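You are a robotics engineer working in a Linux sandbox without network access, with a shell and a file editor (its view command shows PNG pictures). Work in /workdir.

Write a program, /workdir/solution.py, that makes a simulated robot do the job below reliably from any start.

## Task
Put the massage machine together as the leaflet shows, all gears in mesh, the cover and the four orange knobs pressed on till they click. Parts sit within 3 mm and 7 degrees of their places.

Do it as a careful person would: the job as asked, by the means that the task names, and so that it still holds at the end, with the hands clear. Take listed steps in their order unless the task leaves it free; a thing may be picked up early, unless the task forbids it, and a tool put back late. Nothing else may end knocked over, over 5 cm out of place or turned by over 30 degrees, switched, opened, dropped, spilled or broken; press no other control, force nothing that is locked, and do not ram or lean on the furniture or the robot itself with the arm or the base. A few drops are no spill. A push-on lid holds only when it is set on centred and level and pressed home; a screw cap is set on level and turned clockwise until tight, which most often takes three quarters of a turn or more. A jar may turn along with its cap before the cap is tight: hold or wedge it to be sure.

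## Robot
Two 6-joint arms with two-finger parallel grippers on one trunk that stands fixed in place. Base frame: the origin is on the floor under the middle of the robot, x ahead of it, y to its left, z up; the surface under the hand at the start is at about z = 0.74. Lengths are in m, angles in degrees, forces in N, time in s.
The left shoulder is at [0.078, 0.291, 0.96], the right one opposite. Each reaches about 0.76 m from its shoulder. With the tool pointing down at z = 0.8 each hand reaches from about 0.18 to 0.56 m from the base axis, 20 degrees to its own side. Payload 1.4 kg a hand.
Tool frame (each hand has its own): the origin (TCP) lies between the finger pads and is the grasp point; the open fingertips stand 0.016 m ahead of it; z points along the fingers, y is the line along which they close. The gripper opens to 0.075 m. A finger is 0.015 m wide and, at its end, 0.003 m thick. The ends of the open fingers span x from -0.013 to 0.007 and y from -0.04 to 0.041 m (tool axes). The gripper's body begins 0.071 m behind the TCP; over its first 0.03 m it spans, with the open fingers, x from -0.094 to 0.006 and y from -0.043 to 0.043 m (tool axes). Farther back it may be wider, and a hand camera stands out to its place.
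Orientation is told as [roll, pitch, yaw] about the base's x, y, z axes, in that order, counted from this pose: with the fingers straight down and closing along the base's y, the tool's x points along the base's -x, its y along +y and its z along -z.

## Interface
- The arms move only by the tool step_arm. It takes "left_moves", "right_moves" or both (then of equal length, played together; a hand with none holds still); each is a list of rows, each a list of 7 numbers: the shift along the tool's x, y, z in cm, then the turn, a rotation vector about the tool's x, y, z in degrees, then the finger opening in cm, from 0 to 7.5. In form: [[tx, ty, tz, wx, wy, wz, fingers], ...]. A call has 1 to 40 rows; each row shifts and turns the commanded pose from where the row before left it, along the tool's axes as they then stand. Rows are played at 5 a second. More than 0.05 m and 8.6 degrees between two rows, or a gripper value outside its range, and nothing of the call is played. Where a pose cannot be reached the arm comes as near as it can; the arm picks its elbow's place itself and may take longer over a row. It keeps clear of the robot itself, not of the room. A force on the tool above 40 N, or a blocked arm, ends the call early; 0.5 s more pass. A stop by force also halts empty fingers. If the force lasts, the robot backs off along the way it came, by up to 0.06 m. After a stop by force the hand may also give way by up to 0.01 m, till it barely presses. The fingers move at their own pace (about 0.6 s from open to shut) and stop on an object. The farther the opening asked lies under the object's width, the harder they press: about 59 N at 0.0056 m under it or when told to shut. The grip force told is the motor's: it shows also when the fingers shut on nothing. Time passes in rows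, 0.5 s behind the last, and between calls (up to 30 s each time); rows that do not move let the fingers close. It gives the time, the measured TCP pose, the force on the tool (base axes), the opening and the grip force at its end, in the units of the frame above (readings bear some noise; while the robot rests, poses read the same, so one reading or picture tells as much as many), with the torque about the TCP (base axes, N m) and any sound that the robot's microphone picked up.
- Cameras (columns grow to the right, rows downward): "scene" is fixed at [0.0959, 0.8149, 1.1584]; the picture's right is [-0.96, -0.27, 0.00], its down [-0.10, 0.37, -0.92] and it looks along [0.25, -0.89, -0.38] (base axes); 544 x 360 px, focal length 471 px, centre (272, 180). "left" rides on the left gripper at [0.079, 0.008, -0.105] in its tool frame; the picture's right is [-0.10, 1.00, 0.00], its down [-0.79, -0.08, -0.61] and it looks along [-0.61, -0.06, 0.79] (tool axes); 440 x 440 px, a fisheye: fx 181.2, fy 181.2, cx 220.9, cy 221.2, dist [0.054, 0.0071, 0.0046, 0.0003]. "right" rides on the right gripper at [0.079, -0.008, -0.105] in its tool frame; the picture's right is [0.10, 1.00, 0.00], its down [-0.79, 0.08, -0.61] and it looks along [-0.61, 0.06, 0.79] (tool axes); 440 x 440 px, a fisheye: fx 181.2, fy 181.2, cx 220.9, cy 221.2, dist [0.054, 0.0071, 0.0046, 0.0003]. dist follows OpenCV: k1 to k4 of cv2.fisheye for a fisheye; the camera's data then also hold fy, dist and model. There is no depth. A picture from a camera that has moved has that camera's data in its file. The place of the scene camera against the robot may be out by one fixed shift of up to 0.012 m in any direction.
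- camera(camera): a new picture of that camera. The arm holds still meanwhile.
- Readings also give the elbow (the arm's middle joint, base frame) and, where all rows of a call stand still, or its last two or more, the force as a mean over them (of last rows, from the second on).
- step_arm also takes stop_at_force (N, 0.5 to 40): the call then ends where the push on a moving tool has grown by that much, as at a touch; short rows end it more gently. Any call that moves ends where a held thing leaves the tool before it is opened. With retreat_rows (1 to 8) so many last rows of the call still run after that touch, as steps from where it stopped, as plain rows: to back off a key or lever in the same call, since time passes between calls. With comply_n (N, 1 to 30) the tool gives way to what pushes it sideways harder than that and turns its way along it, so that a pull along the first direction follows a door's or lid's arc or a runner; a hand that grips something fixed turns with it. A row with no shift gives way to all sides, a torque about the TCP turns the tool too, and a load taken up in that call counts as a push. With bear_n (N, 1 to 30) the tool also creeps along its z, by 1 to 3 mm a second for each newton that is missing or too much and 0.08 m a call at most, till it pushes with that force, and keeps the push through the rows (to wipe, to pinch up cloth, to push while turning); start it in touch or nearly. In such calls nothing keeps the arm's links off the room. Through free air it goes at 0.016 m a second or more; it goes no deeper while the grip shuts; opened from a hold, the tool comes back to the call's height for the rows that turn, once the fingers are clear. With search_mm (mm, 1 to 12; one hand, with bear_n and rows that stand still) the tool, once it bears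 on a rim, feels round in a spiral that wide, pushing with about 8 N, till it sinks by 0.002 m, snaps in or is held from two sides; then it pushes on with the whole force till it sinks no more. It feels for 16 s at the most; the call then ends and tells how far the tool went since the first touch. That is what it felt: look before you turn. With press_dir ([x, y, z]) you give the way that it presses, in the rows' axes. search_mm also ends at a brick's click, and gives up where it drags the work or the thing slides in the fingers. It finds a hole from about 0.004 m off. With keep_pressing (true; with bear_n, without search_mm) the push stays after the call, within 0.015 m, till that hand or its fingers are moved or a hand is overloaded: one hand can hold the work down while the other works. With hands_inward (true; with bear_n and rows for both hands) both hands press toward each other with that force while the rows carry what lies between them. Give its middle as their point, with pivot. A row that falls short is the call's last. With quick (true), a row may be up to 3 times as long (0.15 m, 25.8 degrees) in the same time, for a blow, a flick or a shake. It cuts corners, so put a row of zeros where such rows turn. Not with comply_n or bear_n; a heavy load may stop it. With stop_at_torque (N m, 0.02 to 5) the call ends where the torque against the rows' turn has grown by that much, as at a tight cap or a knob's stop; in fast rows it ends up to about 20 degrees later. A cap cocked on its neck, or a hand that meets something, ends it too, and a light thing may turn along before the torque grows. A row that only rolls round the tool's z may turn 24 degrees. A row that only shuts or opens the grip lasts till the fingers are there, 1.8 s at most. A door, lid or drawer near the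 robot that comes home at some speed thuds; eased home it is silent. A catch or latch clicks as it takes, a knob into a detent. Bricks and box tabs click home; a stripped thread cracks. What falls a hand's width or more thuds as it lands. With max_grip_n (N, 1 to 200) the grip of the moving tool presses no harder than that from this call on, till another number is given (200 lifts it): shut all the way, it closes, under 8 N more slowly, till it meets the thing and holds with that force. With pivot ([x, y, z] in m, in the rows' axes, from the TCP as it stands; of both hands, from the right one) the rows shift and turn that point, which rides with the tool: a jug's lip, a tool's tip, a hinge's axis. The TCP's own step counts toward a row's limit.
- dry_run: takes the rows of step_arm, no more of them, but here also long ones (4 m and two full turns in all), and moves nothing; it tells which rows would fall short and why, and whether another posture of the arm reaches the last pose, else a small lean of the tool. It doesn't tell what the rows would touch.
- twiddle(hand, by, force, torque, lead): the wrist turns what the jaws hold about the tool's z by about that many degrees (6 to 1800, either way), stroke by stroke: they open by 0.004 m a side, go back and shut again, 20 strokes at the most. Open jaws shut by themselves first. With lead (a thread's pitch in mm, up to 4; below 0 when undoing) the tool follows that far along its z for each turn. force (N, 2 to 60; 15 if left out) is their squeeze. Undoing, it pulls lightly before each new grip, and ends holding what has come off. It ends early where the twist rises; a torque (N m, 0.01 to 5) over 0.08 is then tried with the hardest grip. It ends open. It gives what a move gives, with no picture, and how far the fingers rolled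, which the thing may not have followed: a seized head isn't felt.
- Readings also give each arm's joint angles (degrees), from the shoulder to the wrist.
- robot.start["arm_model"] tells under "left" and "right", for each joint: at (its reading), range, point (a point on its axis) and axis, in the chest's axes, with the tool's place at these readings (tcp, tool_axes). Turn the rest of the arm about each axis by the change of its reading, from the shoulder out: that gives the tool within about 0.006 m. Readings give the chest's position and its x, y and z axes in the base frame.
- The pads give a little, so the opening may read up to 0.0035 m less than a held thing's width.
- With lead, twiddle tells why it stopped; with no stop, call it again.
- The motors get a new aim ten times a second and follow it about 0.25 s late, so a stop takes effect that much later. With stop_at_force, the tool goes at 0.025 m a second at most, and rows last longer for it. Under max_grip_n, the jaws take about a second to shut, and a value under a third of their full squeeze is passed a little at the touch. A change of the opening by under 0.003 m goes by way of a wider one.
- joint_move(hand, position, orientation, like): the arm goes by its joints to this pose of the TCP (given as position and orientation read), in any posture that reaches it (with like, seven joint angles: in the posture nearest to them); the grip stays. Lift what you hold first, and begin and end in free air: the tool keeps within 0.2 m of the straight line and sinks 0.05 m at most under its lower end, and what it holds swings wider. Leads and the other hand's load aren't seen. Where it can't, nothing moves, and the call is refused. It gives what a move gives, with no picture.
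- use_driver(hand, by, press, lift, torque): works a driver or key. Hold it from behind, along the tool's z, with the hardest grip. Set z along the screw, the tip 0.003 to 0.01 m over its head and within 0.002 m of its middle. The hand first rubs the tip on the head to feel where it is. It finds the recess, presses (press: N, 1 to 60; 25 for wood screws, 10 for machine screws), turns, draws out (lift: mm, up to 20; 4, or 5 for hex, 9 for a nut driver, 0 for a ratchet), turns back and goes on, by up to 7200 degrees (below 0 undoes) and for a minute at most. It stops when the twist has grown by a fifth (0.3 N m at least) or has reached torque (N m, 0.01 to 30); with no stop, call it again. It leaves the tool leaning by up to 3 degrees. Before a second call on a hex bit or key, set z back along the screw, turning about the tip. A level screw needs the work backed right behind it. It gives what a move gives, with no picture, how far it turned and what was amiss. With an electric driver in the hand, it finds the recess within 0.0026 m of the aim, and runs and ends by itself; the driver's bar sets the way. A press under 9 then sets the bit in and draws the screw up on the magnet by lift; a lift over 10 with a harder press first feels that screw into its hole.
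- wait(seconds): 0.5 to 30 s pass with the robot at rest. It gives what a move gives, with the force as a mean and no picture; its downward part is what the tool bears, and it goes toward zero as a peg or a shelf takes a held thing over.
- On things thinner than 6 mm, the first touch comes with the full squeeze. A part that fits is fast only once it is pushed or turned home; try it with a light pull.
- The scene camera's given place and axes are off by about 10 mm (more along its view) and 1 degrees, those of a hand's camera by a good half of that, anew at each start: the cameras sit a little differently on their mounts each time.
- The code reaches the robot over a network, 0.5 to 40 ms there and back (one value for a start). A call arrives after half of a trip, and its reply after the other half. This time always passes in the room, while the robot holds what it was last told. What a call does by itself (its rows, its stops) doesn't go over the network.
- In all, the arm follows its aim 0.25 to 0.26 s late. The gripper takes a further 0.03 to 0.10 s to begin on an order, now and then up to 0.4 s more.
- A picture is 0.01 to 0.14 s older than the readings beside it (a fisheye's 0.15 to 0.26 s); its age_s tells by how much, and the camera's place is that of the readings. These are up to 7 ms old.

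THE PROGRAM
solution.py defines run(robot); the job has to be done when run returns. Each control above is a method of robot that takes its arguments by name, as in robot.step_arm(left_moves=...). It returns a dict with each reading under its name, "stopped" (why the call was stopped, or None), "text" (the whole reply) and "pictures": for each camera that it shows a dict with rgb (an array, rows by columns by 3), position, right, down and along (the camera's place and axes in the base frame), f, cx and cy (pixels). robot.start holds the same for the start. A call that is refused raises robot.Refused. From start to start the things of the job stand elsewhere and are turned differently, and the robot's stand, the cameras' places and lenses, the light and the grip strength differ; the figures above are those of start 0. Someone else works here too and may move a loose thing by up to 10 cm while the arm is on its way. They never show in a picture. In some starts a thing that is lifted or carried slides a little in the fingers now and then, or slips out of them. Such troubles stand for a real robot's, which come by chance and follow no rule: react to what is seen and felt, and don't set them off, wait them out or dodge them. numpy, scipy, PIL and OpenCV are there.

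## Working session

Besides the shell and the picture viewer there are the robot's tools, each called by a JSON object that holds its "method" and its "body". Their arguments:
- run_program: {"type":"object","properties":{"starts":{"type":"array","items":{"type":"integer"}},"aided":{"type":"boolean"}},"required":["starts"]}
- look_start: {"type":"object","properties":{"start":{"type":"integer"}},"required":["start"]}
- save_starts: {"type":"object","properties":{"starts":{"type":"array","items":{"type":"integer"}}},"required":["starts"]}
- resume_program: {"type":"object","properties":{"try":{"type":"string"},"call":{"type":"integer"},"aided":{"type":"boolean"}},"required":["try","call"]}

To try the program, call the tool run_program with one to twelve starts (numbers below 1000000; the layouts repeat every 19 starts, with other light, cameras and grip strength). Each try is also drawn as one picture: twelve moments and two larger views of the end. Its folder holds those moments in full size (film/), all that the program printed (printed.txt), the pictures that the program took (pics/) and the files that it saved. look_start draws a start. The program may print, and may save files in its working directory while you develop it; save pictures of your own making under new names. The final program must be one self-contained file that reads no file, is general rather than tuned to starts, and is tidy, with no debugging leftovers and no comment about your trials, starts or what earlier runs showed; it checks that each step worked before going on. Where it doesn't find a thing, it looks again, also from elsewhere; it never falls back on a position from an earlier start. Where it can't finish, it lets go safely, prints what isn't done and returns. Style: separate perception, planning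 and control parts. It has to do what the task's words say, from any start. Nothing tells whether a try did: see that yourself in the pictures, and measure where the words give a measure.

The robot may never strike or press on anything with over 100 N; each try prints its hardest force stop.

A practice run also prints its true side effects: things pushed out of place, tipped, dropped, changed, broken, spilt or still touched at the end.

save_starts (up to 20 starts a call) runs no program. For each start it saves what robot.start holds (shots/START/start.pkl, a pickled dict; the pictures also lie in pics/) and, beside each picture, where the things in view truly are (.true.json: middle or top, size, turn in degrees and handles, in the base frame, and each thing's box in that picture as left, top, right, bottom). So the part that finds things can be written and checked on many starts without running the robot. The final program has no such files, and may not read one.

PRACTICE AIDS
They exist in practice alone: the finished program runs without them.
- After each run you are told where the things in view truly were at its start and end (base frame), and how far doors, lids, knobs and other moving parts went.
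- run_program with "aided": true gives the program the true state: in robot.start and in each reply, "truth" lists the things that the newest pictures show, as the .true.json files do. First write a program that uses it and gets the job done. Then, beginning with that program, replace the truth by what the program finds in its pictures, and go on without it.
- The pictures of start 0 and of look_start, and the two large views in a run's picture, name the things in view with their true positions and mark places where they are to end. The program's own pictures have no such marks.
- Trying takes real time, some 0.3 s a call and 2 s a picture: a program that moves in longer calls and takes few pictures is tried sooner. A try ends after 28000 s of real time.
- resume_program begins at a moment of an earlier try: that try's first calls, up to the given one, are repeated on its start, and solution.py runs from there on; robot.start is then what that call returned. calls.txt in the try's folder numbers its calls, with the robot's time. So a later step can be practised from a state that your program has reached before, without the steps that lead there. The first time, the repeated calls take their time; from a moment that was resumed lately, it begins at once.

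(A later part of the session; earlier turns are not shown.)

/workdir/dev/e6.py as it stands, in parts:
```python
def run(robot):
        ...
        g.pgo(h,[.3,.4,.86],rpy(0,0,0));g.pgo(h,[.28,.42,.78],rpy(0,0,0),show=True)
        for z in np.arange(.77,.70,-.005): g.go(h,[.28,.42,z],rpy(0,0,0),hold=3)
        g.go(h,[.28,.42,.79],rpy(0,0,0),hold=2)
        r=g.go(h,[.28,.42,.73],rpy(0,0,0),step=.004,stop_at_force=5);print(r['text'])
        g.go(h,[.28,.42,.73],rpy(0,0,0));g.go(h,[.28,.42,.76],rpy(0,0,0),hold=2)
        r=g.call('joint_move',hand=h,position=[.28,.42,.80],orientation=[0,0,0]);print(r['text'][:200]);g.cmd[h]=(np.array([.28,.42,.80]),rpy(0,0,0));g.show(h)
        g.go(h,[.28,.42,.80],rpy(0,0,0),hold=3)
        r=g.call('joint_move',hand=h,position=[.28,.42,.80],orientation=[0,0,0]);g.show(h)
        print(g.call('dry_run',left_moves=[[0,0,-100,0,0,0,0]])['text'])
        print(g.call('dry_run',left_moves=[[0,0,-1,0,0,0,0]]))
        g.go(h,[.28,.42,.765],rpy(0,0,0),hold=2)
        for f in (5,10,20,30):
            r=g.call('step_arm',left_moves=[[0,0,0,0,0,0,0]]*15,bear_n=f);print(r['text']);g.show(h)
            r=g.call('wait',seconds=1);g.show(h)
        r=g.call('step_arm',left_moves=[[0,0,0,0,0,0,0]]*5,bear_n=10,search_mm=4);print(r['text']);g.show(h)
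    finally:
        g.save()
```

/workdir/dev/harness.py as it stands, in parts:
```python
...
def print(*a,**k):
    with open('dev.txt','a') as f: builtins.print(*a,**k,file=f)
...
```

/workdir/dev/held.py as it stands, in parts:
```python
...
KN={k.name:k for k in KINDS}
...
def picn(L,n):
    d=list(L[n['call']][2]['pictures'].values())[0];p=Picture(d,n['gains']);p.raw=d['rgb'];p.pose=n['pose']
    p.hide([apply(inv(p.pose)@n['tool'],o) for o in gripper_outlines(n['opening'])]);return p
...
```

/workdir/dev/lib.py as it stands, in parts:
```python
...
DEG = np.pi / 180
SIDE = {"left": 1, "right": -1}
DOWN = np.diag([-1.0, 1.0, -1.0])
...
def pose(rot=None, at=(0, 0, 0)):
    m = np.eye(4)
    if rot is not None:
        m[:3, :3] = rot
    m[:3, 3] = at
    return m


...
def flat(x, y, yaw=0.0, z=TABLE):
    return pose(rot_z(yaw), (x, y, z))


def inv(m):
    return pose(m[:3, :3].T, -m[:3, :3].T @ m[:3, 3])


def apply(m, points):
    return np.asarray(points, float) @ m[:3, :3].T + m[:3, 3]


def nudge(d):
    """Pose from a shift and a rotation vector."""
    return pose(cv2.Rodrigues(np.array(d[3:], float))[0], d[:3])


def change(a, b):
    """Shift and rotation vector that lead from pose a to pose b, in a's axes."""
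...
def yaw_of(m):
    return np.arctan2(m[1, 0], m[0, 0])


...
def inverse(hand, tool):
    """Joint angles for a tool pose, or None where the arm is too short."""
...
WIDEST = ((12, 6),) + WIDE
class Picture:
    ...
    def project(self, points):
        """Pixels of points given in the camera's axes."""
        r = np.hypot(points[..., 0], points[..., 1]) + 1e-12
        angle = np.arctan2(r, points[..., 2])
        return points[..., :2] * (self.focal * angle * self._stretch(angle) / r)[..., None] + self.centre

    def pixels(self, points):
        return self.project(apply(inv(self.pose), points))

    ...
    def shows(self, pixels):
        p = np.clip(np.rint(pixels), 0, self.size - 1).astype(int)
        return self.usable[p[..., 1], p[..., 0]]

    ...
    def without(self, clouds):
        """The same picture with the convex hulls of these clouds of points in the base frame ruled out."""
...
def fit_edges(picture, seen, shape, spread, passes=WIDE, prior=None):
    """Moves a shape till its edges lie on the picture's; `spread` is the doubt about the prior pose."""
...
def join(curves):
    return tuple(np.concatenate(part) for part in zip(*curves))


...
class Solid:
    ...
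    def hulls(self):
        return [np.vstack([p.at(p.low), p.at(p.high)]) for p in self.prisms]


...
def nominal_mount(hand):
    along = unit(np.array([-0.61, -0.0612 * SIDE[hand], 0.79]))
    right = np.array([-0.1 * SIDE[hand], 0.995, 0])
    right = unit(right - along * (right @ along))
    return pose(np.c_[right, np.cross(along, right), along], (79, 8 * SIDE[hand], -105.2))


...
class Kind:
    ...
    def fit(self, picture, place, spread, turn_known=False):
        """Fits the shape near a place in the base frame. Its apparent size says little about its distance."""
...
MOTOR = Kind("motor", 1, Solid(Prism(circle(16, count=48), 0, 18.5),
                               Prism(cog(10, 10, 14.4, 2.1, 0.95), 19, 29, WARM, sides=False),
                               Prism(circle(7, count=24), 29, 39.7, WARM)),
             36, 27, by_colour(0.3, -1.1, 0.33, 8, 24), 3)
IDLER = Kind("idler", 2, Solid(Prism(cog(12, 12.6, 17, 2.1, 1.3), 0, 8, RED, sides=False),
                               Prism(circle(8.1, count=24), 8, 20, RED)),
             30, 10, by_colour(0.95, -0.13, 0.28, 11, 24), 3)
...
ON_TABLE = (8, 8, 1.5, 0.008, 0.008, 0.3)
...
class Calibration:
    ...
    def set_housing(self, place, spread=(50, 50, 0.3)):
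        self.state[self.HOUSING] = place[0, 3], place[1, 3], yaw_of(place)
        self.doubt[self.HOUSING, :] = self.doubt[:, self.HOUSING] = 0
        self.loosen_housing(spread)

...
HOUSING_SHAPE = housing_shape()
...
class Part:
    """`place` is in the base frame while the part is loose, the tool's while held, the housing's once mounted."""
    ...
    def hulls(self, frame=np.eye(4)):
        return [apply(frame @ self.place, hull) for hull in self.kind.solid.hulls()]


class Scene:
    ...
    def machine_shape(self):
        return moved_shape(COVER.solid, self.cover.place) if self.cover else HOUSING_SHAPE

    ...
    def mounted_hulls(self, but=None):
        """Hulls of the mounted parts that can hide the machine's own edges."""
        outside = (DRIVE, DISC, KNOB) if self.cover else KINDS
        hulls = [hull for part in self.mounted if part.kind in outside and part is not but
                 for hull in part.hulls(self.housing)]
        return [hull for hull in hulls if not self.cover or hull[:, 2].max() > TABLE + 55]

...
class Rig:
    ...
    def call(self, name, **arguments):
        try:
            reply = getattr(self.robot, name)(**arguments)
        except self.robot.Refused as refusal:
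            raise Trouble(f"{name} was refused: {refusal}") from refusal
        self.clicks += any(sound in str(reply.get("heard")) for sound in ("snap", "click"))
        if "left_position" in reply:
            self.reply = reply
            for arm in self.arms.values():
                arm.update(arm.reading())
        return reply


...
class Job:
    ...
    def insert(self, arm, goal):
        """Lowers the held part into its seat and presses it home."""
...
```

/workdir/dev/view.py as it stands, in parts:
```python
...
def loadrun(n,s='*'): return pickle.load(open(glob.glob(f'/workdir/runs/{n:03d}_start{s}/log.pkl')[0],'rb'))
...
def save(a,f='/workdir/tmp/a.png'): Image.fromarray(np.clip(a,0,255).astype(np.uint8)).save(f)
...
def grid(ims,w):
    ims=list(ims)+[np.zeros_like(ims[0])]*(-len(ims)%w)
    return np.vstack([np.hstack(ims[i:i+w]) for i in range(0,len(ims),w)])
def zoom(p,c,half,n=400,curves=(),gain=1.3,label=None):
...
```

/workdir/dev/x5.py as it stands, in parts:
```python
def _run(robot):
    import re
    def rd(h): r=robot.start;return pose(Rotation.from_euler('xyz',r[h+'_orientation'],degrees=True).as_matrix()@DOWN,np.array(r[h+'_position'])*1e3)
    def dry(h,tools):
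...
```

```bash
cd /workdir; cat > dev/sum.py <<'E'
import sys,glob,re
run=int(sys.argv[1])
for d in sorted(glob.glob(f'/workdir/runs/{run:03d}_start*'),key=lambda d:int(d.split('start')[1])):
    if sys.argv[2:] and d.split('start')[1] not in sys.argv[2:]: continue
    o=[]
    try: lines=open(d+'/dev.txt').read().split('\n')
    except OSError: continue
    for l in lines:
        m=re.match(r'#(\d+) t(\d+) PICK (\w+).*?(left|right) lean (-?\d+).*width ([\d.]+)',l)
        if m: o.append(f" {m[3][:3]}{m[4][0].upper()}{m[5]}{'w' if m[6]=='52' else ''}{'*' if 'via' in l else ''}:")
        elif re.search(r'bear\d+w',l): o.append('w')
        elif re.search(r'bear\d+',l): o.append('b')
        elif "'snap'" in l or "'click'" in l: o.append('!')
        elif "'heard'" in l or 'stopped' in l: o.append('<'+l.split()[0]+l[l.rfind('{'):][:70]+'>')
        elif 'no machine' in l: o.append('n')
        elif 'held(not' in l: o.append('h')
        elif 'gripped False' in l: o.append('g')
        elif 'loose False' in l: o.append('l')
        elif l.startswith('DONE'): o.append('?' if 'None' in l else '')
        elif l.startswith(('SETBACK','Not done','Traceback','NOTE')) or 'Error' in l: o.append(' ['+l.replace('SETBACK ','')[:70]+']')
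        elif l.startswith('stock') and not l.endswith('[]'): o.append(' {'+l[l.rfind('missing'):]+'}')
    print(d.split('start')[1]+':',''.join(o)[:900])
E
python dev/sum.py 18; cat > tmp/t7.py <<'E'
import sys;sys.path.insert(0,'/workdir/dev')
from view import *
from held import picn,KN
ims=[]
L,N=loadrun(18,14)
for n in N:
    if n['call'] in (315,323,326,390,416,418,425,433) or n['call']>440 and not n['seen'] and len(ims)<12 and n['load']:
        p=picn(L,n);sc=Scene();sc.calibration.set_housing(n['housing']);sc.mounted=[Part(KN[k],m) for k,m in n['mounted']]
        q=p.without(Part(KN[n['load'][0]],n['load'][1]).hulls(n['tool'])).without(sc.mounted_hulls())
        f=fit_edges(q,inv(p.pose)@n['housing'],sc.machine_shape(),(2,2,2,.01,.01,.01),WIDEST)
        X=apply(f.seen,sc.machine_shape()(inv(f.seen)[:3,3])[0]);X=X[q.shows(q.project(X))]
        ims.append(zoom(p,(220,190),190,330,[X],label=f"{n['call']} n{f.count} {f.score:.2f}"))
save(grid(ims,4))
E
python tmp/t7.py
```

```text
0:  batR0w:b motR0:b idlL0:b idlR50*: idlR0:b driL0:b driL20:b covR0:nnnn [the machine was not seen]b covR0:nnnn [the machine was not seen]nb covR0:nnnn [the machine was not seen]nb covR0:nnnn [the machine was not seen]nb covR0:nnnn [the machine was not seen]nb covR0:nnnn [the machine was not seen]nb covR0:nnnn [the machine was not seen]nb [Not done: the machine was not seen]
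10:  batR0w:b motR30: [the motor was not gripped] motR30:b idlR0:b idlL10:b driL20:b driR30:b covR0:nnn [the right hand cannot reach there]nb covR0:nnn [the right hand cannot reach there]nb covR0:nnn [the right hand cannot reach there]nb covR0:nnn [the right hand cannot reach there]nb covR0:nnn [the right hand cannot reach there]nb covR0:nnn [the right hand cannot reach there]nb covR0:nnn [the right hand cannot reach there]nb [Not done: the right hand cannot reach there]
13:  batR0w:b motL20: [the motor was not gripped]ll motL10:nnbwnbn idlR0:b idlR20:bw driR0:bw driL10:nb covR0:nnnn [the machine was not seen]nb covR0:nnnn [the machine was not seen]nb covR0:nnnn [the machine was not seen]nb covR0:nnnn [the machine was not seen]nb covR0:nnnn [the machine was not seen]nb covR0:nnnn [the machine was not seen]nb covR0:nnnn [the machine was not seen]nb [Not done: the machine was not seen]
14:  batR20w:bn motL10:bl idlL20:l [the idler is not between the fingers] idlL20:bnlll idlR20:b [the drive gear does not keep its place] driL20:b driR30:b covR10:nn [the right hand cannot reach there]nb covL20:nnnnn!bbn disL0:b disL0:b knoL0:nb!b knoL0:nnnn!bbn knoL10:bbbwbbbb!b knoL10:!bb
```

View /workdir/tmp/a.png

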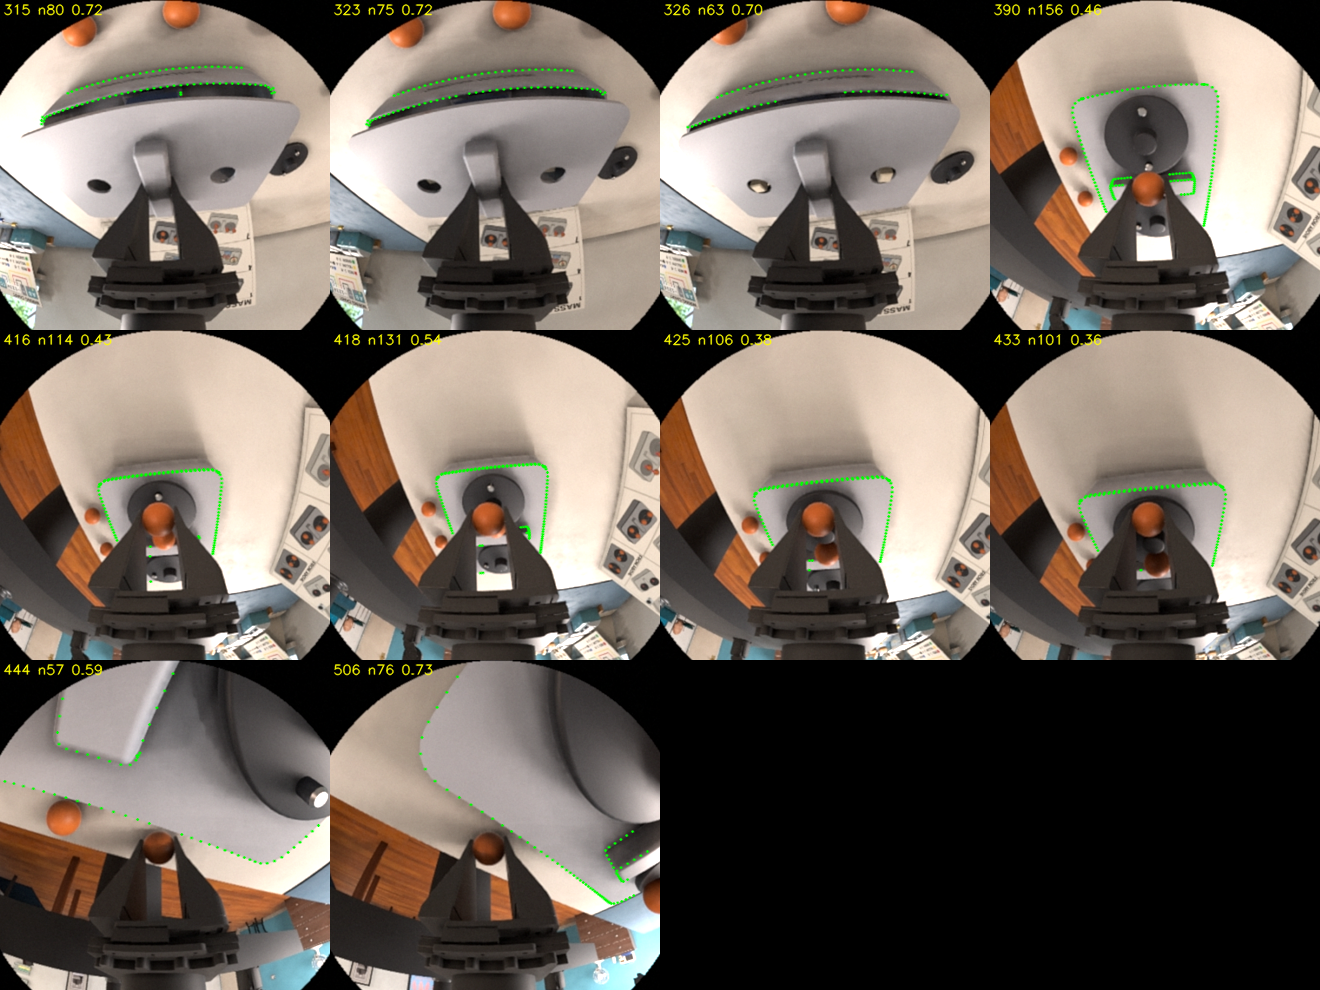

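```bash
cd /workdir; for s in 10 13; do grep -B8 "was not gripped" runs/018_start$s/dev.txt | cut -c1-150; done; grep -B4 -A1 "loose False" runs/018_start1[34]/dev.txt | cut -c18-150 | grep -v "trim\|home\|held\|look"; grep -A45 "t535 PICK" runs/018_start14/dev.txt | grep "bear\|home\|held\|snap" | cut -c1-130
```

```text
  home? felt 0.3 seen [ 0.  -0.  -0.4  0.2  0.  -0.7]
DONE battery [ 0.   0.  -0.   0.1  0.1 -0.3]
  #55 loose True [546.3   0.9] 41 true-est [-1.4 -0.5  0.  -0.9  0. ]
#55 t71 PICK motor right lean 30 heading 4 width 14 cost 3.0 
  #57 loose True [540.7   2.2] 40 true-est [-0.1  5.2  0.   0.1  0. ]
  #58 trim [ 4.3 -1.9  3. ] -> [-0.4 -1.5 -1.4] [-1.   0.9  0.2] n 1
  #60 trim [ 3.8 -3.3  0.7] -> [-1.6  0.4 -3.2] [-0.9  0.8  0.1] n 1
  #60 at grasp [2.7 0.4] z -3.1
SETBACK the motor was not gripped
  home? felt 0.7 seen [ 0.2 -0.1  0.4  0.   0.  -0. ]
DONE battery [ 0.3  0.  -0.3  0.1  0.1 -0.9]
  #56 loose True [553.3 191.7] 43 true-est [-2.3 -2.4  0.  -0.1  0. ]
#56 t78 PICK motor left lean 20 heading 8 width 14 cost 1.5 
  #58 loose True [553.1 193.8] 42 true-est [-0.2 -2.3  0.   0.9  0. ]
  #59 trim [-3.5 -0.  -0.5] -> [-1.9 -0.8 -3.7] [-0.7  0.2 -0.1] n 1
  #61 trim [1.9 3.9 2.3] -> [ 0.8  3.1 -0.3] [ 1.   0.5 -0.5] n 1
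  #61 at grasp [-1.4  3.2] z -0.3
SETBACK the motor was not gripped
dev.txt-  #61 at grasp [-1.4  3.2] z -0.3
dev.txt-SETBACK the motor was not gripped
dev.txt-stock [('mot', 551, 195), ('idl', 504, -71), ('idl', 598, -291), ('dri', 515, -164), ('dri', 516, 92), ('cov', 329, -214), ('
dev.txt:  #95 loose False [551.2 195.2] 10 true-est [-0.6 -1.8  0.   0.3  0. ]
dev.txt:  #98 loose False [512.4 205.1] 11 true-est [ 9.2 37.   0.  -0.8  0. ]
dev.txt-  #101 loose True [555.8 194.1] 11 true-est [-0.  -1.   0.  -0.9  0. ]

dev.txt-  #72 bear6 est [-0.2 -0.3  0.4  0.2 -0.1  0.9] true  F [ 3.2 -2.6 -0.7] w12.6
dev.txt-DONE motor [ 0.  -0.2 -0.4  0.1 -0.   0.2]
dev.txt:  #79 loose False [578.9  75.5] 2 true-est [ 24.7 -54.1   0.5   0.2   0. ]
dev.txt-  #82 loose True [524.8  52.1] 3 true-est [ 0.9 -0.2  0.5 -0.1  0. ]
dev.txt-#82 t103 PICK idler left lean 20 heading 3 width 16 cost 2.2 
dev.txt:  #84 loose False [524.8  52.1] 3 true-est [ 0.9 -0.2  0.5 -0.1  0. ]
dev.txt-SETBACK the idler is not between the fingers

dev.txt-  #132 bear6 est [-0.4 -0.3  0.5  0.6  0.   0. ] true  F [-0.4 -0.1  0.4] w14.6
dev.txt-DONE idler [ 0.3 -0.   0.7 -0.  -0.1  0.3]
dev.txt:  #140 loose False [ 621.7 -216.8] 3 true-est [ 1.  -1.2 -0.5 -2.2  0. ]
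dev.txt:  #143 loose False [ 628.7 -215.3] 1 true-est [ 2.5 -8.3 -0.5 -0.6  0. ]
dev.txt:  #146 loose False [ 604.3 -219.2] 15 true-est [ -1.5  16.1  -0.5 -14.4   0. ]
dev.txt-  #149 loose True [ 626.1 -217. ] 31 true-est [ 0.7 -5.7 -0.5 -0.6  0. ]
  #447 held est [ 2.3 -3.3 39.6  0.3  0.6 -0.5] true [  1.7  -2.3  39.8 102.3   1. ] F [-4.5  4.4 -0.1] w27.2
  #450 held est [ 0.5 -3.7 12.6 -0.1 -0.8 -0.3] true [  0.7  -2.3  12.8 102.3   1. ] F [-0.2  0.3  1.2] w27.2
  #455 bear6 est [-0.8 -1.2 -0.9 -0.1 -0.5  0.2] true  F [-1.9  0.6 -0.9] w27.2
  #457 bear28 est [-0.3 -1.7 -2.   0.2 -0.3 -0. ] true  F [-1.3  0.5  2. ] w27.2
  home? felt -2.0 seen [ 0.1  0.2 -2.9 -0.   0.   0. ]
  #462 held est [ 2.4  1.2 14.   0.2  0.5 -0. ] true [  1.7   2.7  14.8 102.3   1. ] F [ 0.6 -0.1  1.4] w27.2
  #467 bear6 est [ 0.6  1.2  6.5 -0.2  0.4  0.7] true  F [-0.6  1.1 -0.6] w27.2
  #469 bear6w est [0.8 0.6 6.  0.1 0.5 0.1] true  F [ 0.7 -0.6  0.4] w27.2
  #471 bear28 est [ 0.3 -1.7 -1.8  0.2  0.3 -0.1] true  F [ 1.1 -1.3  0. ] w27.2
  home? felt -1.8 seen [ 0.   0.3 -3.  -0.1  0.   0. ]
  #476 held est [ 1.  -0.1 12.9 -0.  -0.2  0. ] true [  0.7   0.7  12.8 102.3   1. ] F [-1.1  1.1  2.3] w27.2
  #479 bear6 est [-0.8 -1.2 -1.2 -0.2 -0.9 -0.1] true  F [-1.4  0.3  0.1] w27.2
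  #481 bear28 est [-0.3 -1.1 -1.7 -0.  -0.5 -0.3] true  F [ 2.3 -2.2  1.7] w27.2
  home? felt -1.7 seen [ 0.1  0.1 -2.8 -0.   0.  -0. ]
  #486 held est [-0.6 -1.2 12.8 -0.1 -0.2 -0.2] true [ -1.3  -0.3  12.8 102.3   1. ] F [-0.9  0.7  1.7] w27.2
  #490 bear6 est [-0.7 -1.1 -1.5  0.  -0.4  1. ] true  F [-1.7  1.8 -0.6] w27.2
  #491 t597.5 step_arm {'bear_n': 28} {'heard': 'snap'}
  #492 bear28 est [-0.3 -1.7 -2.1  0.3 -0.1  0.9] true  F [0.  0.3 2. ] w27.2
  home? felt -2.1 seen [ 0.1  0.3 -3.5 -0.1  0.  -0. ]
```

```bash
cd /workdir; cat > dev/shw.py <<'E'
from view import *
from held import picn,KN
def show(run,s,calls,kind,half=45,n_=330):
    L,N=loadrun(run,s);ims=[]
    for c in calls:
        n=[n for n in N if n['call']==c][0]
        p=picn(L,n)
        cands=[pl for k,pl in n['loose'] if k==kind.name]
        pl=min(cands,key=lambda pl:np.linalg.norm(pl[:3,3]-n['tool'][:3,3]))
        f=kind.fit(p,pl,ON_TABLE)
        cur=[]
        for P in (f.place,):
            seen=inv(p.pose)@P; X=apply(seen,kind.solid(inv(seen)[:3,3])[0]);cur.append(X[p.shows(p.project(X))])
        ims.append(zoom(p,p.pixels(pl[:3,3]+(0,0,10)),half,n_,cur,label=f'{s} #{c} n{f.count} {f.score:.2f}'))
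    return ims
E
cat > tmp/t2.py <<'E'
import sys;sys.path.insert(0,'/workdir/dev')
from shw import *
save(grid(show(18,10,[55,57],MOTOR)+show(18,13,[56,58,95,101],MOTOR)+show(18,14,[82,84,140,143,146,149],IDLER),4))
E
python tmp/t2.py
```

```text
(no output)
```

View /workdir/tmp/a.png

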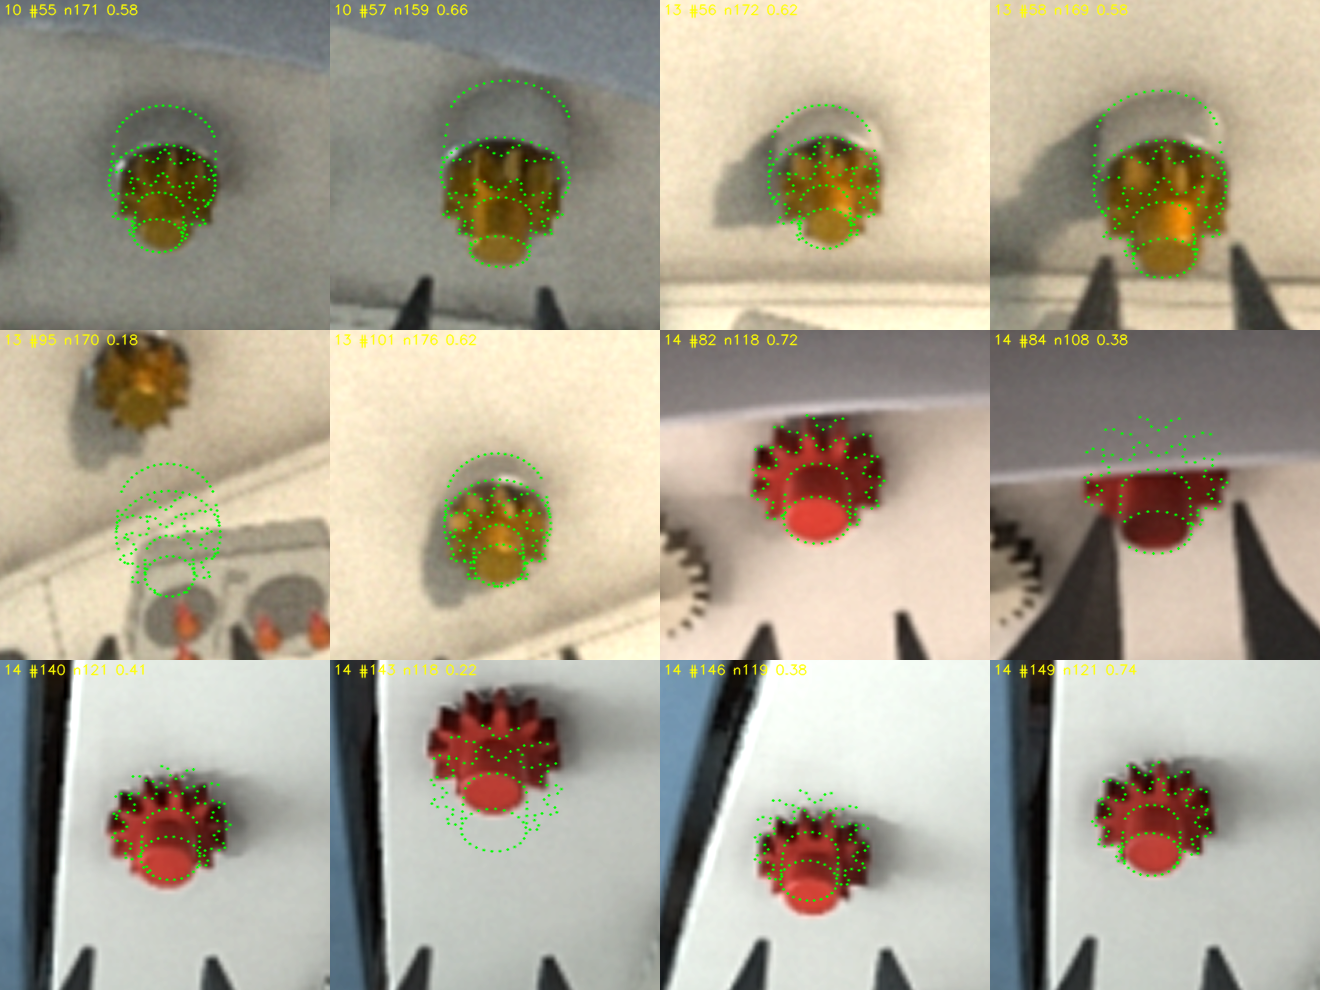

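```bash
cd /workdir; cat > tmp/t8.py <<'E'
import sys;sys.path.insert(0,'/workdir/dev')
from shw import *
for s,calls in ((13,[92,95,98,101]),(14,[137,140,143,146,149])):
    L,N=loadrun(18,s)
    for c in calls:
        n=[n for n in N if n['call']<=c][-1];c=n['call'];p=picn(L,n);d=list(L[c][2]['pictures'].values())[0]
        T=L[c][2].get('truth');H=[t for t in T if 'housing' in t['name']]
        print(s,c,n['hand'],'seen',n['seen'],'age',d.get('age_s'),'pose-told',change(p.told,p.pose)*[1,1,1,57,57,57],'housing',n['housing'][:2,3],round(yaw_of(n['housing'])/DEG,1),'q',n['q']/DEG,L[c-1][0],len(list(L[c-1][1].values())[0]),L[c-1][2]['time'])
E
python tmp/t8.py; python - <<'E'
import sys;sys.path.insert(0,'/workdir/dev')
from shw import *
ims=[]
for s,calls in ((13,[95,98]),(14,[140,143,146,149])):
    L,N=loadrun(18,s)
    for c in calls:
        n=[n for n in N if n['call']==c][0];p=picn(L,n);S=inv(p.pose)@n['housing']
        ims.append(zoom(p,(220,220),220,440,[apply(S,HOUSING_SHAPE(inv(S)[:3,3])[0])],label=c))
save(grid(ims,3))
E
```

```text
13 91 right seen True age 0.186 pose-told [-7.28  4.43  7.56  0.6   0.21  0.01] housing [366.64  -7.61] -90.2 q [ 46.53  52.12 -32.22 -20.65  -0.38  16.75] step_arm 10 123.0
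13 95 left seen False age 0.214 pose-told [-16.44  -0.48   7.18  -3.65   6.17  -0.51] housing [366.64  -7.61] -90.2 q [-11.23  68.9  -61.73 -10.64  -5.   -13.68] step_arm 13 140.9
13 98 left seen False age 0.21 pose-told [-11.61  -4.35   4.51  -3.86  -1.2   -6.14] housing [366.64  -7.61] -90.2 q [ -5.36  51.59 -27.43 -18.54  -3.39  86.31] step_arm 17 145.8
13 101 left seen True age 0.215 pose-told [-16.67  -0.45   7.14  -3.65   6.14  -0.67] housing [371.99  -9.15] -90.2 q [-11.19  67.17 -58.83 -13.14  -4.96 -12.71] step_arm 17 150.7
14 136 left seen True age 0.231 pose-told [ 7.06 -7.06 -4.47 -0.67  0.07  3.67] housing [398.55  80.84] -90.4 q [-30.52  26.8   18.81 -66.15   3.55  18.86] step_arm 4 176.5
14 140 right seen False age 0.18 pose-told [  4.54   6.72 -20.13   3.99  -1.55  -0.14] housing [398.55  80.84] -90.4 q [  7.91  66.97 -51.71 -39.75  -0.24  -3.46] step_arm 14 183.4
14 143 right seen False age 0.191 pose-told [  4.09   5.94 -19.8    3.89  -1.54  -0.35] housing [398.55  80.84] -90.4 q [  8.68  56.33 -27.05 -62.58  -2.23  -5.42] step_arm 5 185.3
14 146 right seen False age 0.178 pose-told [  7.47   8.1  -19.08   4.1   -1.06   0.25] housing [398.55  80.84] -90.4 q [  7.77  59.22 -35.99 -47.72   3.5    7.3 ] step_arm 5 187.3
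14 149 right seen False age 0.179 pose-told [  4.41   6.65 -19.86   3.85  -1.64  -0.21] housing [398.55  80.84] -90.4 q [  8.11  67.43 -52.32 -39.26  -0.3   -5.11] step_arm 5 189.3
```

View /workdir/tmp/a.png

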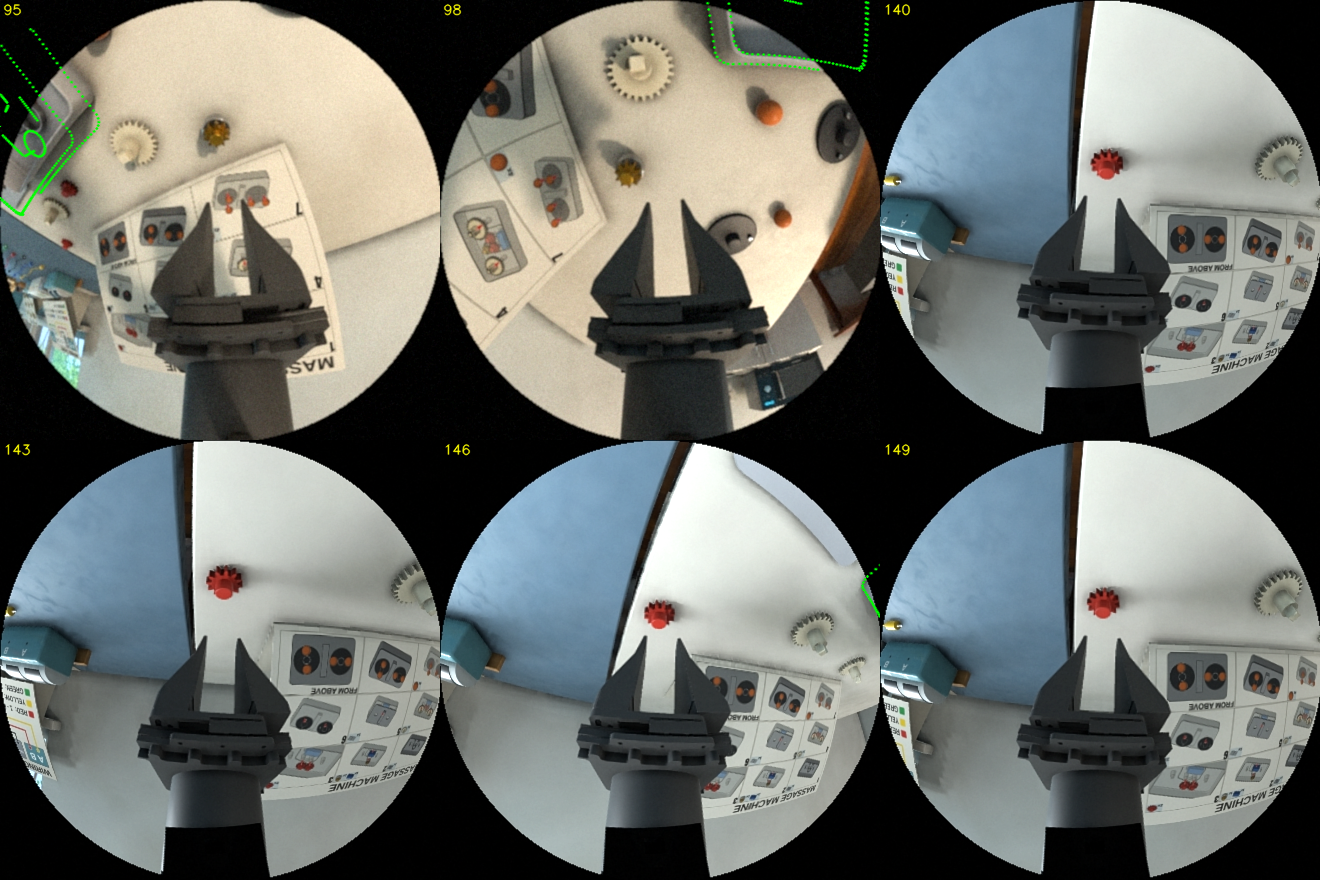

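```bash
cd /workdir; cat > tmp/t8.py <<'E'
import sys;sys.path.insert(0,'/workdir/dev')
from shw import *
def rd(r,h): return pose(Rotation.from_euler('xyz',r[h+'_orientation'],degrees=True).as_matrix()@DOWN,np.array(r[h+'_position'])*1e3)
for s in (13,14,10):
    L,N=loadrun(18,s);D=[]
    for n in N:
        c=n['call'];p=picn(L,n);h=n['hand']
        j=max(i for i in range(c) if 'left_position' in L[i][2])
        D.append((h,c,j,change(nominal_mount(h),inv(rd(L[j][2],h))@p.told)))
    for h in SIDE:
        m=np.median([d[3] for d in D if d[0]==h],0);E=np.array([np.linalg.norm((d[3]-m)[:3]) for d in D if d[0]==h]);print(s,h,np.percentile(E,[50,90,97]))
        for d in D:
            if d[0]==h and np.linalg.norm((d[3]-m)[:3])>0.6:
                k=L[d[2]][1];r=L[d[2]][2];t0=[L[i][2]['time'] for i in range(d[2]) if 'time' in L[i][2]][-1]
                print('  ',d[1],(d[3]-m)[:3],L[d[2]][0],len(list(k.values())[0]),round(r['time']-t0,1))
L,N=loadrun(18,13);print(np.array(L[94][1]['left_moves']));print(L[94][2]['text'][:600])
E
python tmp/t8.py
```

```text
13 left [0.31 0.62 0.75]Traceback (most recent call last):
  File "/workdir/tmp/t8.py", line 14, in <module>
    k=L[d[2]][1];r=L[d[2]][2];t0=[L[i][2]['time'] for i in range(d[2]) if 'time' in L[i][2]][-1]
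                                 ~~~~~~~~~~~~~~~~~~~~~~~~~~~~~~~~~~~~~~~~~~~~~~~~~~~~~~~~~~~^^^^
IndexError: list index out of range
```

```bash
cd /workdir; sed -i 's/>0.6:/>1.2:/' tmp/t8.py; python tmp/t8.py
```

```text
13 left [0.31 0.62 0.75]
13 right [0.41 0.74 1.07]
   502 [-0.18 -1.16 -0.61] step_arm 4 1.6
14 left [0.5  0.97 1.31]
   439 [-0.2  -1.08 -1.03] step_arm 13 4.0
   444 [ 0.06 -0.8  -1.21] step_arm 2 1.1
   501 [ 0.17 -0.95 -0.86] step_arm 21 4.9
   503 [ 0.36 -1.2  -0.73] step_arm 4 1.4
   506 [ 0.15 -0.88 -0.98] step_arm 2 1.2
14 right [0.35 0.68 0.81]
10 left [0.38 0.73 0.84]
10 right [0.42 0.73 0.87]
[[-1.76  0.03 -0.04 -0.15 -0.62  1.    2.35]
 [-3.69 -0.21 -0.11 -0.27 -0.55  2.02  2.35]
 [-3.65 -0.49  0.24 -0.2  -0.56  2.    2.35]
 [-3.56 -0.77  0.58 -0.14 -0.57  1.99  2.35]
 [-3.42 -1.05  0.89 -0.07 -0.57  1.97  2.35]
 [-3.25 -1.32  1.17 -0.01 -0.57  1.96  2.35]
 [-3.02 -1.57  1.43  0.06 -0.57  1.94  2.35]
 [-2.76 -1.8   1.65  0.12 -0.56  1.92  2.35]
 [-2.48 -2.02  1.85  0.18 -0.55  1.91  2.35]
 [-2.18 -2.21  2.01  0.24 -0.54  1.89  2.35]
 [-1.85 -2.37  2.14  0.29 -0.53  1.88  2.35]
 [-0.78 -0.21 -0.05 -0.69 -1.37  0.76  2.35]
 [ 0.    0.    0.    0.    0.    0.    2.35]]
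time: 140.9
left_position: [0.5385, 0.2006, 0.8413]
left_orientation: [-4.1, -4.5, -24.9]
left_wrist_force: [11.1, -1.8, 1.4]
left_torque: [0.08, 0.13, -0.06]
left_grip_width: 0.023
left_finger_force: 0.0
left_joint angles: [11.2, 69.0, 0.0, 28.0, 79.6, 85.0, -13.7]
left_elbow: [0.321, 0.2479, 1.054]
right_position: [0.2648, -0.4261, 0.9496]
right_orientation: [-1.6, 0.3, -0.1]
right_wrist_force: [3.7, -1.5, 0.9]
right_torque: [-0.05, 0.03, -0.05]
right_grip_width: 0.075
right_finger_force: 0.1
right_joint angles: [-25.9, 1.5, 0.0, 110.1, 67.9, 91.6, -25.9]
right_elbow: [0.084, -0.3119, 1.2239
```

```bash
cd /workdir; python - <<'E'
import sys;sys.path.insert(0,'/workdir/dev')
from shw import *
from held import true_in_housing
ims=[]
for s,calls in ((13,[95,101]),(14,[143,146])):
    L,N=loadrun(18,s)
    for c in calls:
        n=[n for n in N if n['call']==c][0];p=picn(L,n);S=inv(p.pose)@n['housing']
        T=L[c][2]['truth'];H0=[t for t in L[0][2]['truth'] if 'housing' in t['name']][0];H0=flat(H0['centre'][0]*1e3,H0['centre'][1]*1e3,H0['yaw']*DEG)
        X=np.array([t['centre'] for t in T])*1e3
        ims.append(zoom(p,(220,180),180,600,[apply(S@inv(H0),X),apply(inv(p.told),X)],label=c))
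        print(c,[(t['name'],t['centre'],t.get('box')) for t in T if 'motor' in t['name'] or 'idler' in t['name']],L[c][2].keys(),L[c][2]['text'][:200])
save(grid(ims,2))
E
```

```text
95 [('gear motor', [0.543, 0.194, 0.76], None), ('idler gear', [0.498, -0.071, 0.75], None), ('idler gear', [0.595, -0.289, 0.75], None)] dict_keys(['stopped', 'text', 'taken', 'truth', 'pictures']) taken
101 [('gear motor', [0.543, 0.194, 0.76], None), ('idler gear', [0.498, -0.071, 0.75], None), ('idler gear', [0.595, -0.289, 0.75], None)] dict_keys(['stopped', 'text', 'taken', 'truth', 'pictures']) taken
143 [('gear motor', [0.433, 0.093, 0.767], None), ('idler gear', [0.405, 0.094, 0.777], None), ('idler gear', [0.629, -0.219, 0.75], None)] dict_keys(['stopped', 'text', 'taken', 'truth', 'pictures']) taken
146 [('gear motor', [0.433, 0.093, 0.767], None), ('idler gear', [0.405, 0.094, 0.777], None), ('idler gear', [0.629, -0.219, 0.75], None)] dict_keys(['stopped', 'text', 'taken', 'truth', 'pictures']) taken
```

View /workdir/tmp/a.png

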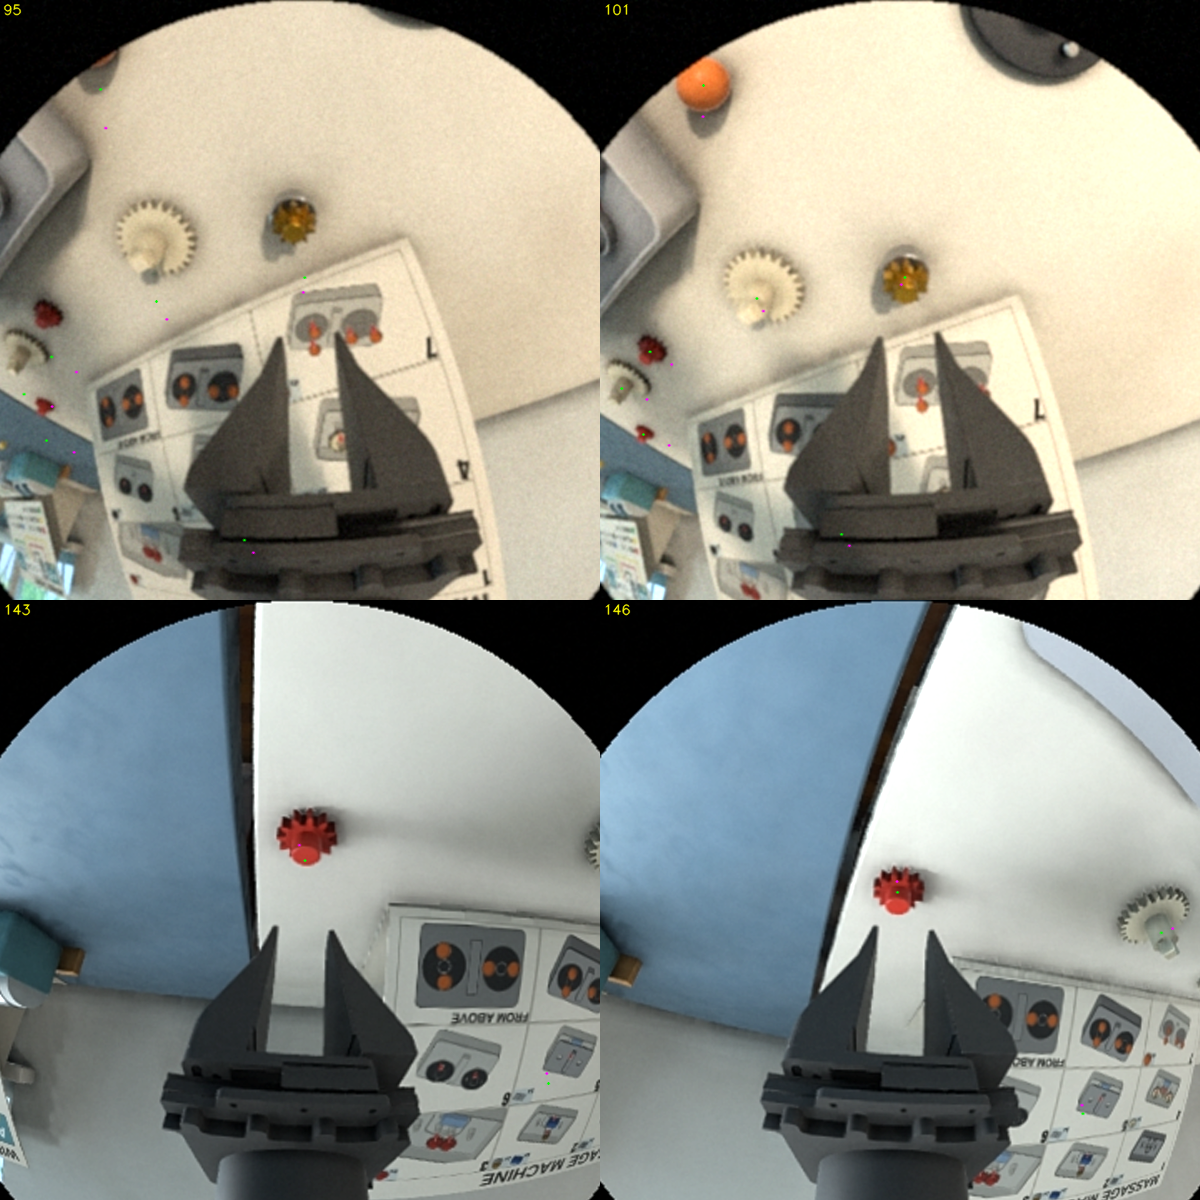

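```bash
cd /workdir; cat dev/lags.py | head -30; cat > tmp/t9.py <<'E'
import sys;sys.path.insert(0,'/workdir/dev')
from view import *
def rd(r,h): return pose(Rotation.from_euler('xyz',r[h+'_orientation'],degrees=True).as_matrix()@DOWN,np.array(r[h+'_position'])*1e3)
R=[]
for s in (0,10,13,14):
    L,N=loadrun(18,s);aim={h:rd(L[0][2],h) for h in SIDE};t=0
    for i,(n,k,r) in enumerate(L):
        if n=='joint_move': aim[k['hand']]=pose(Rotation.from_euler('xyz',k['orientation'],degrees=True).as_matrix()@DOWN,np.array(k['position'])*1e3)
        if n=='step_arm':
            h='left' if 'left_moves' in k else 'right';Q=[inverse(h,aim[h])]
            for row in k[h+'_moves']:
                aim[h]=aim[h]@nudge(np.r_[np.array(row[:3])*10,np.radians(row[3:6])]);Q.append(inverse(h,aim[h]))
            if 'bear_n' not in k and len(Q)>4:
                Q=np.degrees(Q);e=Q[-1]-np.degrees(inverse(h,rd(r,h)));v=np.diff(Q,axis=0)
                R.append((s,i,len(v),np.abs(v).max(),e,v[-2],v[-3],v[-4]))
                if (s,i) in ((13,94),(13,97),(13,100),(14,142),(14,145)): print(s,i,'res',e,'\n',v[-5:])
for lo,hi in ((0,3),(3,5),(5,7),(7,9),(9,12),(12,30)):
    E=[np.abs(r[4]) for r in R if lo<=np.abs(r[6]).max()<hi];print(lo,hi,len(E),np.percentile(E,50,axis=0),np.max(E,0))
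E
python tmp/t9.py
```

```text
from view import *
def rd(r,h): return pose(Rotation.from_euler('xyz',r[h+'_orientation'],degrees=True).as_matrix()@DOWN,np.array(r[h+'_position'])*1e3)
def calls(L):
    "yields (index,hand,kwargs,q before,q after,commanded joint path incl. start,reply)"
    aim={h:rd(L[0][2],h) for h in SIDE};last=L[0][2]
    for i,(n,k,r) in enumerate(L[1:],1):
        if n=='joint_move':
            h=k['hand'];a0=aim[h];aim[h]=rd({h+'_orientation':k['orientation'],h+'_position':k['position']},h)
            yield i,h,dict(k,jm=1),inverse(h,rd(last,h)),inverse(h,rd(r,h)),np.array([inverse(h,a0),inverse(h,aim[h])]),r
        if n=='step_arm':
            for h in SIDE:
                if h+'_moves' in k:
                    P=[aim[h]]
                    for row in k[h+'_moves']: P.append(P[-1]@nudge(np.r_[np.array(row[:3])*10,np.radians(row[3:6])]))
                    aim[h]=rd(r,h) if ('bear_n' in k or r['stopped'] or 'out of reach' in r['text']) else P[-1]
                    yield i,h,k,inverse(h,rd(last,h)),inverse(h,rd(r,h)),np.array([inverse(h,m) for m in P]),r
        if 'left_position' in r: last=r
13 94 res [-0.2  -1.62  2.45 -2.49  0.03  0.2 ] 
 [[-3.32  5.75 -7.03  0.52 -0.24  1.47]
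 [-3.3   5.7  -6.98  0.52 -0.24  1.46]
 [-3.27  5.65 -6.91  0.51 -0.23  1.44]
 [-0.58  0.48 -1.4  -0.64  0.39 -0.04]
 [ 0.    0.    0.    0.    0.    0.  ]]
13 97 res [ 0.04 -0.97  0.75 -0.41  0.24  0.39] 
 [[ 0.44 -1.35  2.46 -0.63  0.15  6.94]
 [ 0.44 -1.35  2.46 -0.63  0.15  6.94]
 [ 0.44 -1.35  2.46 -0.63  0.15  6.94]
 [-0.35  0.8   0.26  0.5  -0.37  1.43]
 [ 0.    0.    0.    0.    0.    0.  ]]
13 100 res [-0.17 -0.83  1.52 -0.84  0.05 -0.52] 
 [[-0.43  1.08 -2.08  0.37 -0.14 -6.81]
 [-0.43  1.08 -2.08  0.37 -0.14 -6.8 ]
 [-0.43  1.08 -2.08  0.37 -0.14 -6.8 ]
 [ 0.18 -0.73 -0.14 -0.67  0.42 -1.61]
 [ 0.    0.    0.    0.    0.    0.  ]]
14 142 res [ 0.08 -0.7   1.25 -0.6  -0.04 -0.12] 
 [[ -0.28  -1.6    1.72  -1.85  -0.1    0.37]
 [  0.58  -6.01  12.2  -11.29  -1.4   -1.12]
 [  0.54  -5.69  11.74 -10.83  -1.29  -1.05]
 [ -0.3    1.13   0.27   0.25   0.82   0.3 ]
 [  0.     0.     0.     0.     0.     0.  ]]
14 145 res [-0.32  1.25 -1.52  1.37  0.73  0.73] 
 [[-0.33  1.55 -2.93  3.12  1.05  2.07]
 [-0.51  1.84 -3.95  6.11  2.5   5.15]
 [-0.52  1.88 -4.04  6.24  2.55  5.27]
 [ 0.07 -0.33 -0.86  1.52  0.38  1.05]
 [ 0.    0.    0.    0.    0.    0.  ]]
0 3 147 [0.11 1.13 0.46 0.55 0.12 0.18] [0.44 2.11 2.08 2.38 0.84 0.73]
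3 5 230 [0.2  0.72 0.51 0.54 0.22 0.35] [0.66 2.26 3.2  1.99 0.89 0.86]
5 7 288 [0.24 0.63 0.5  0.45 0.29 0.4 ] [0.89 1.89 2.45 3.09 0.91 0.88]
7 9 85 [0.22 0.71 0.47 0.52 0.31 0.38] [0.49 2.48 3.47 2.11 0.78 0.74]
9 12 69 [0.22 0.83 0.52 0.55 0.37 0.41] [0.52 1.6  2.18 1.6  0.99 0.86]
12 30 11 [0.2  0.94 0.74 0.39 0.39 0.36] [0.43 1.8  3.11 0.98 0.61 0.69]
```

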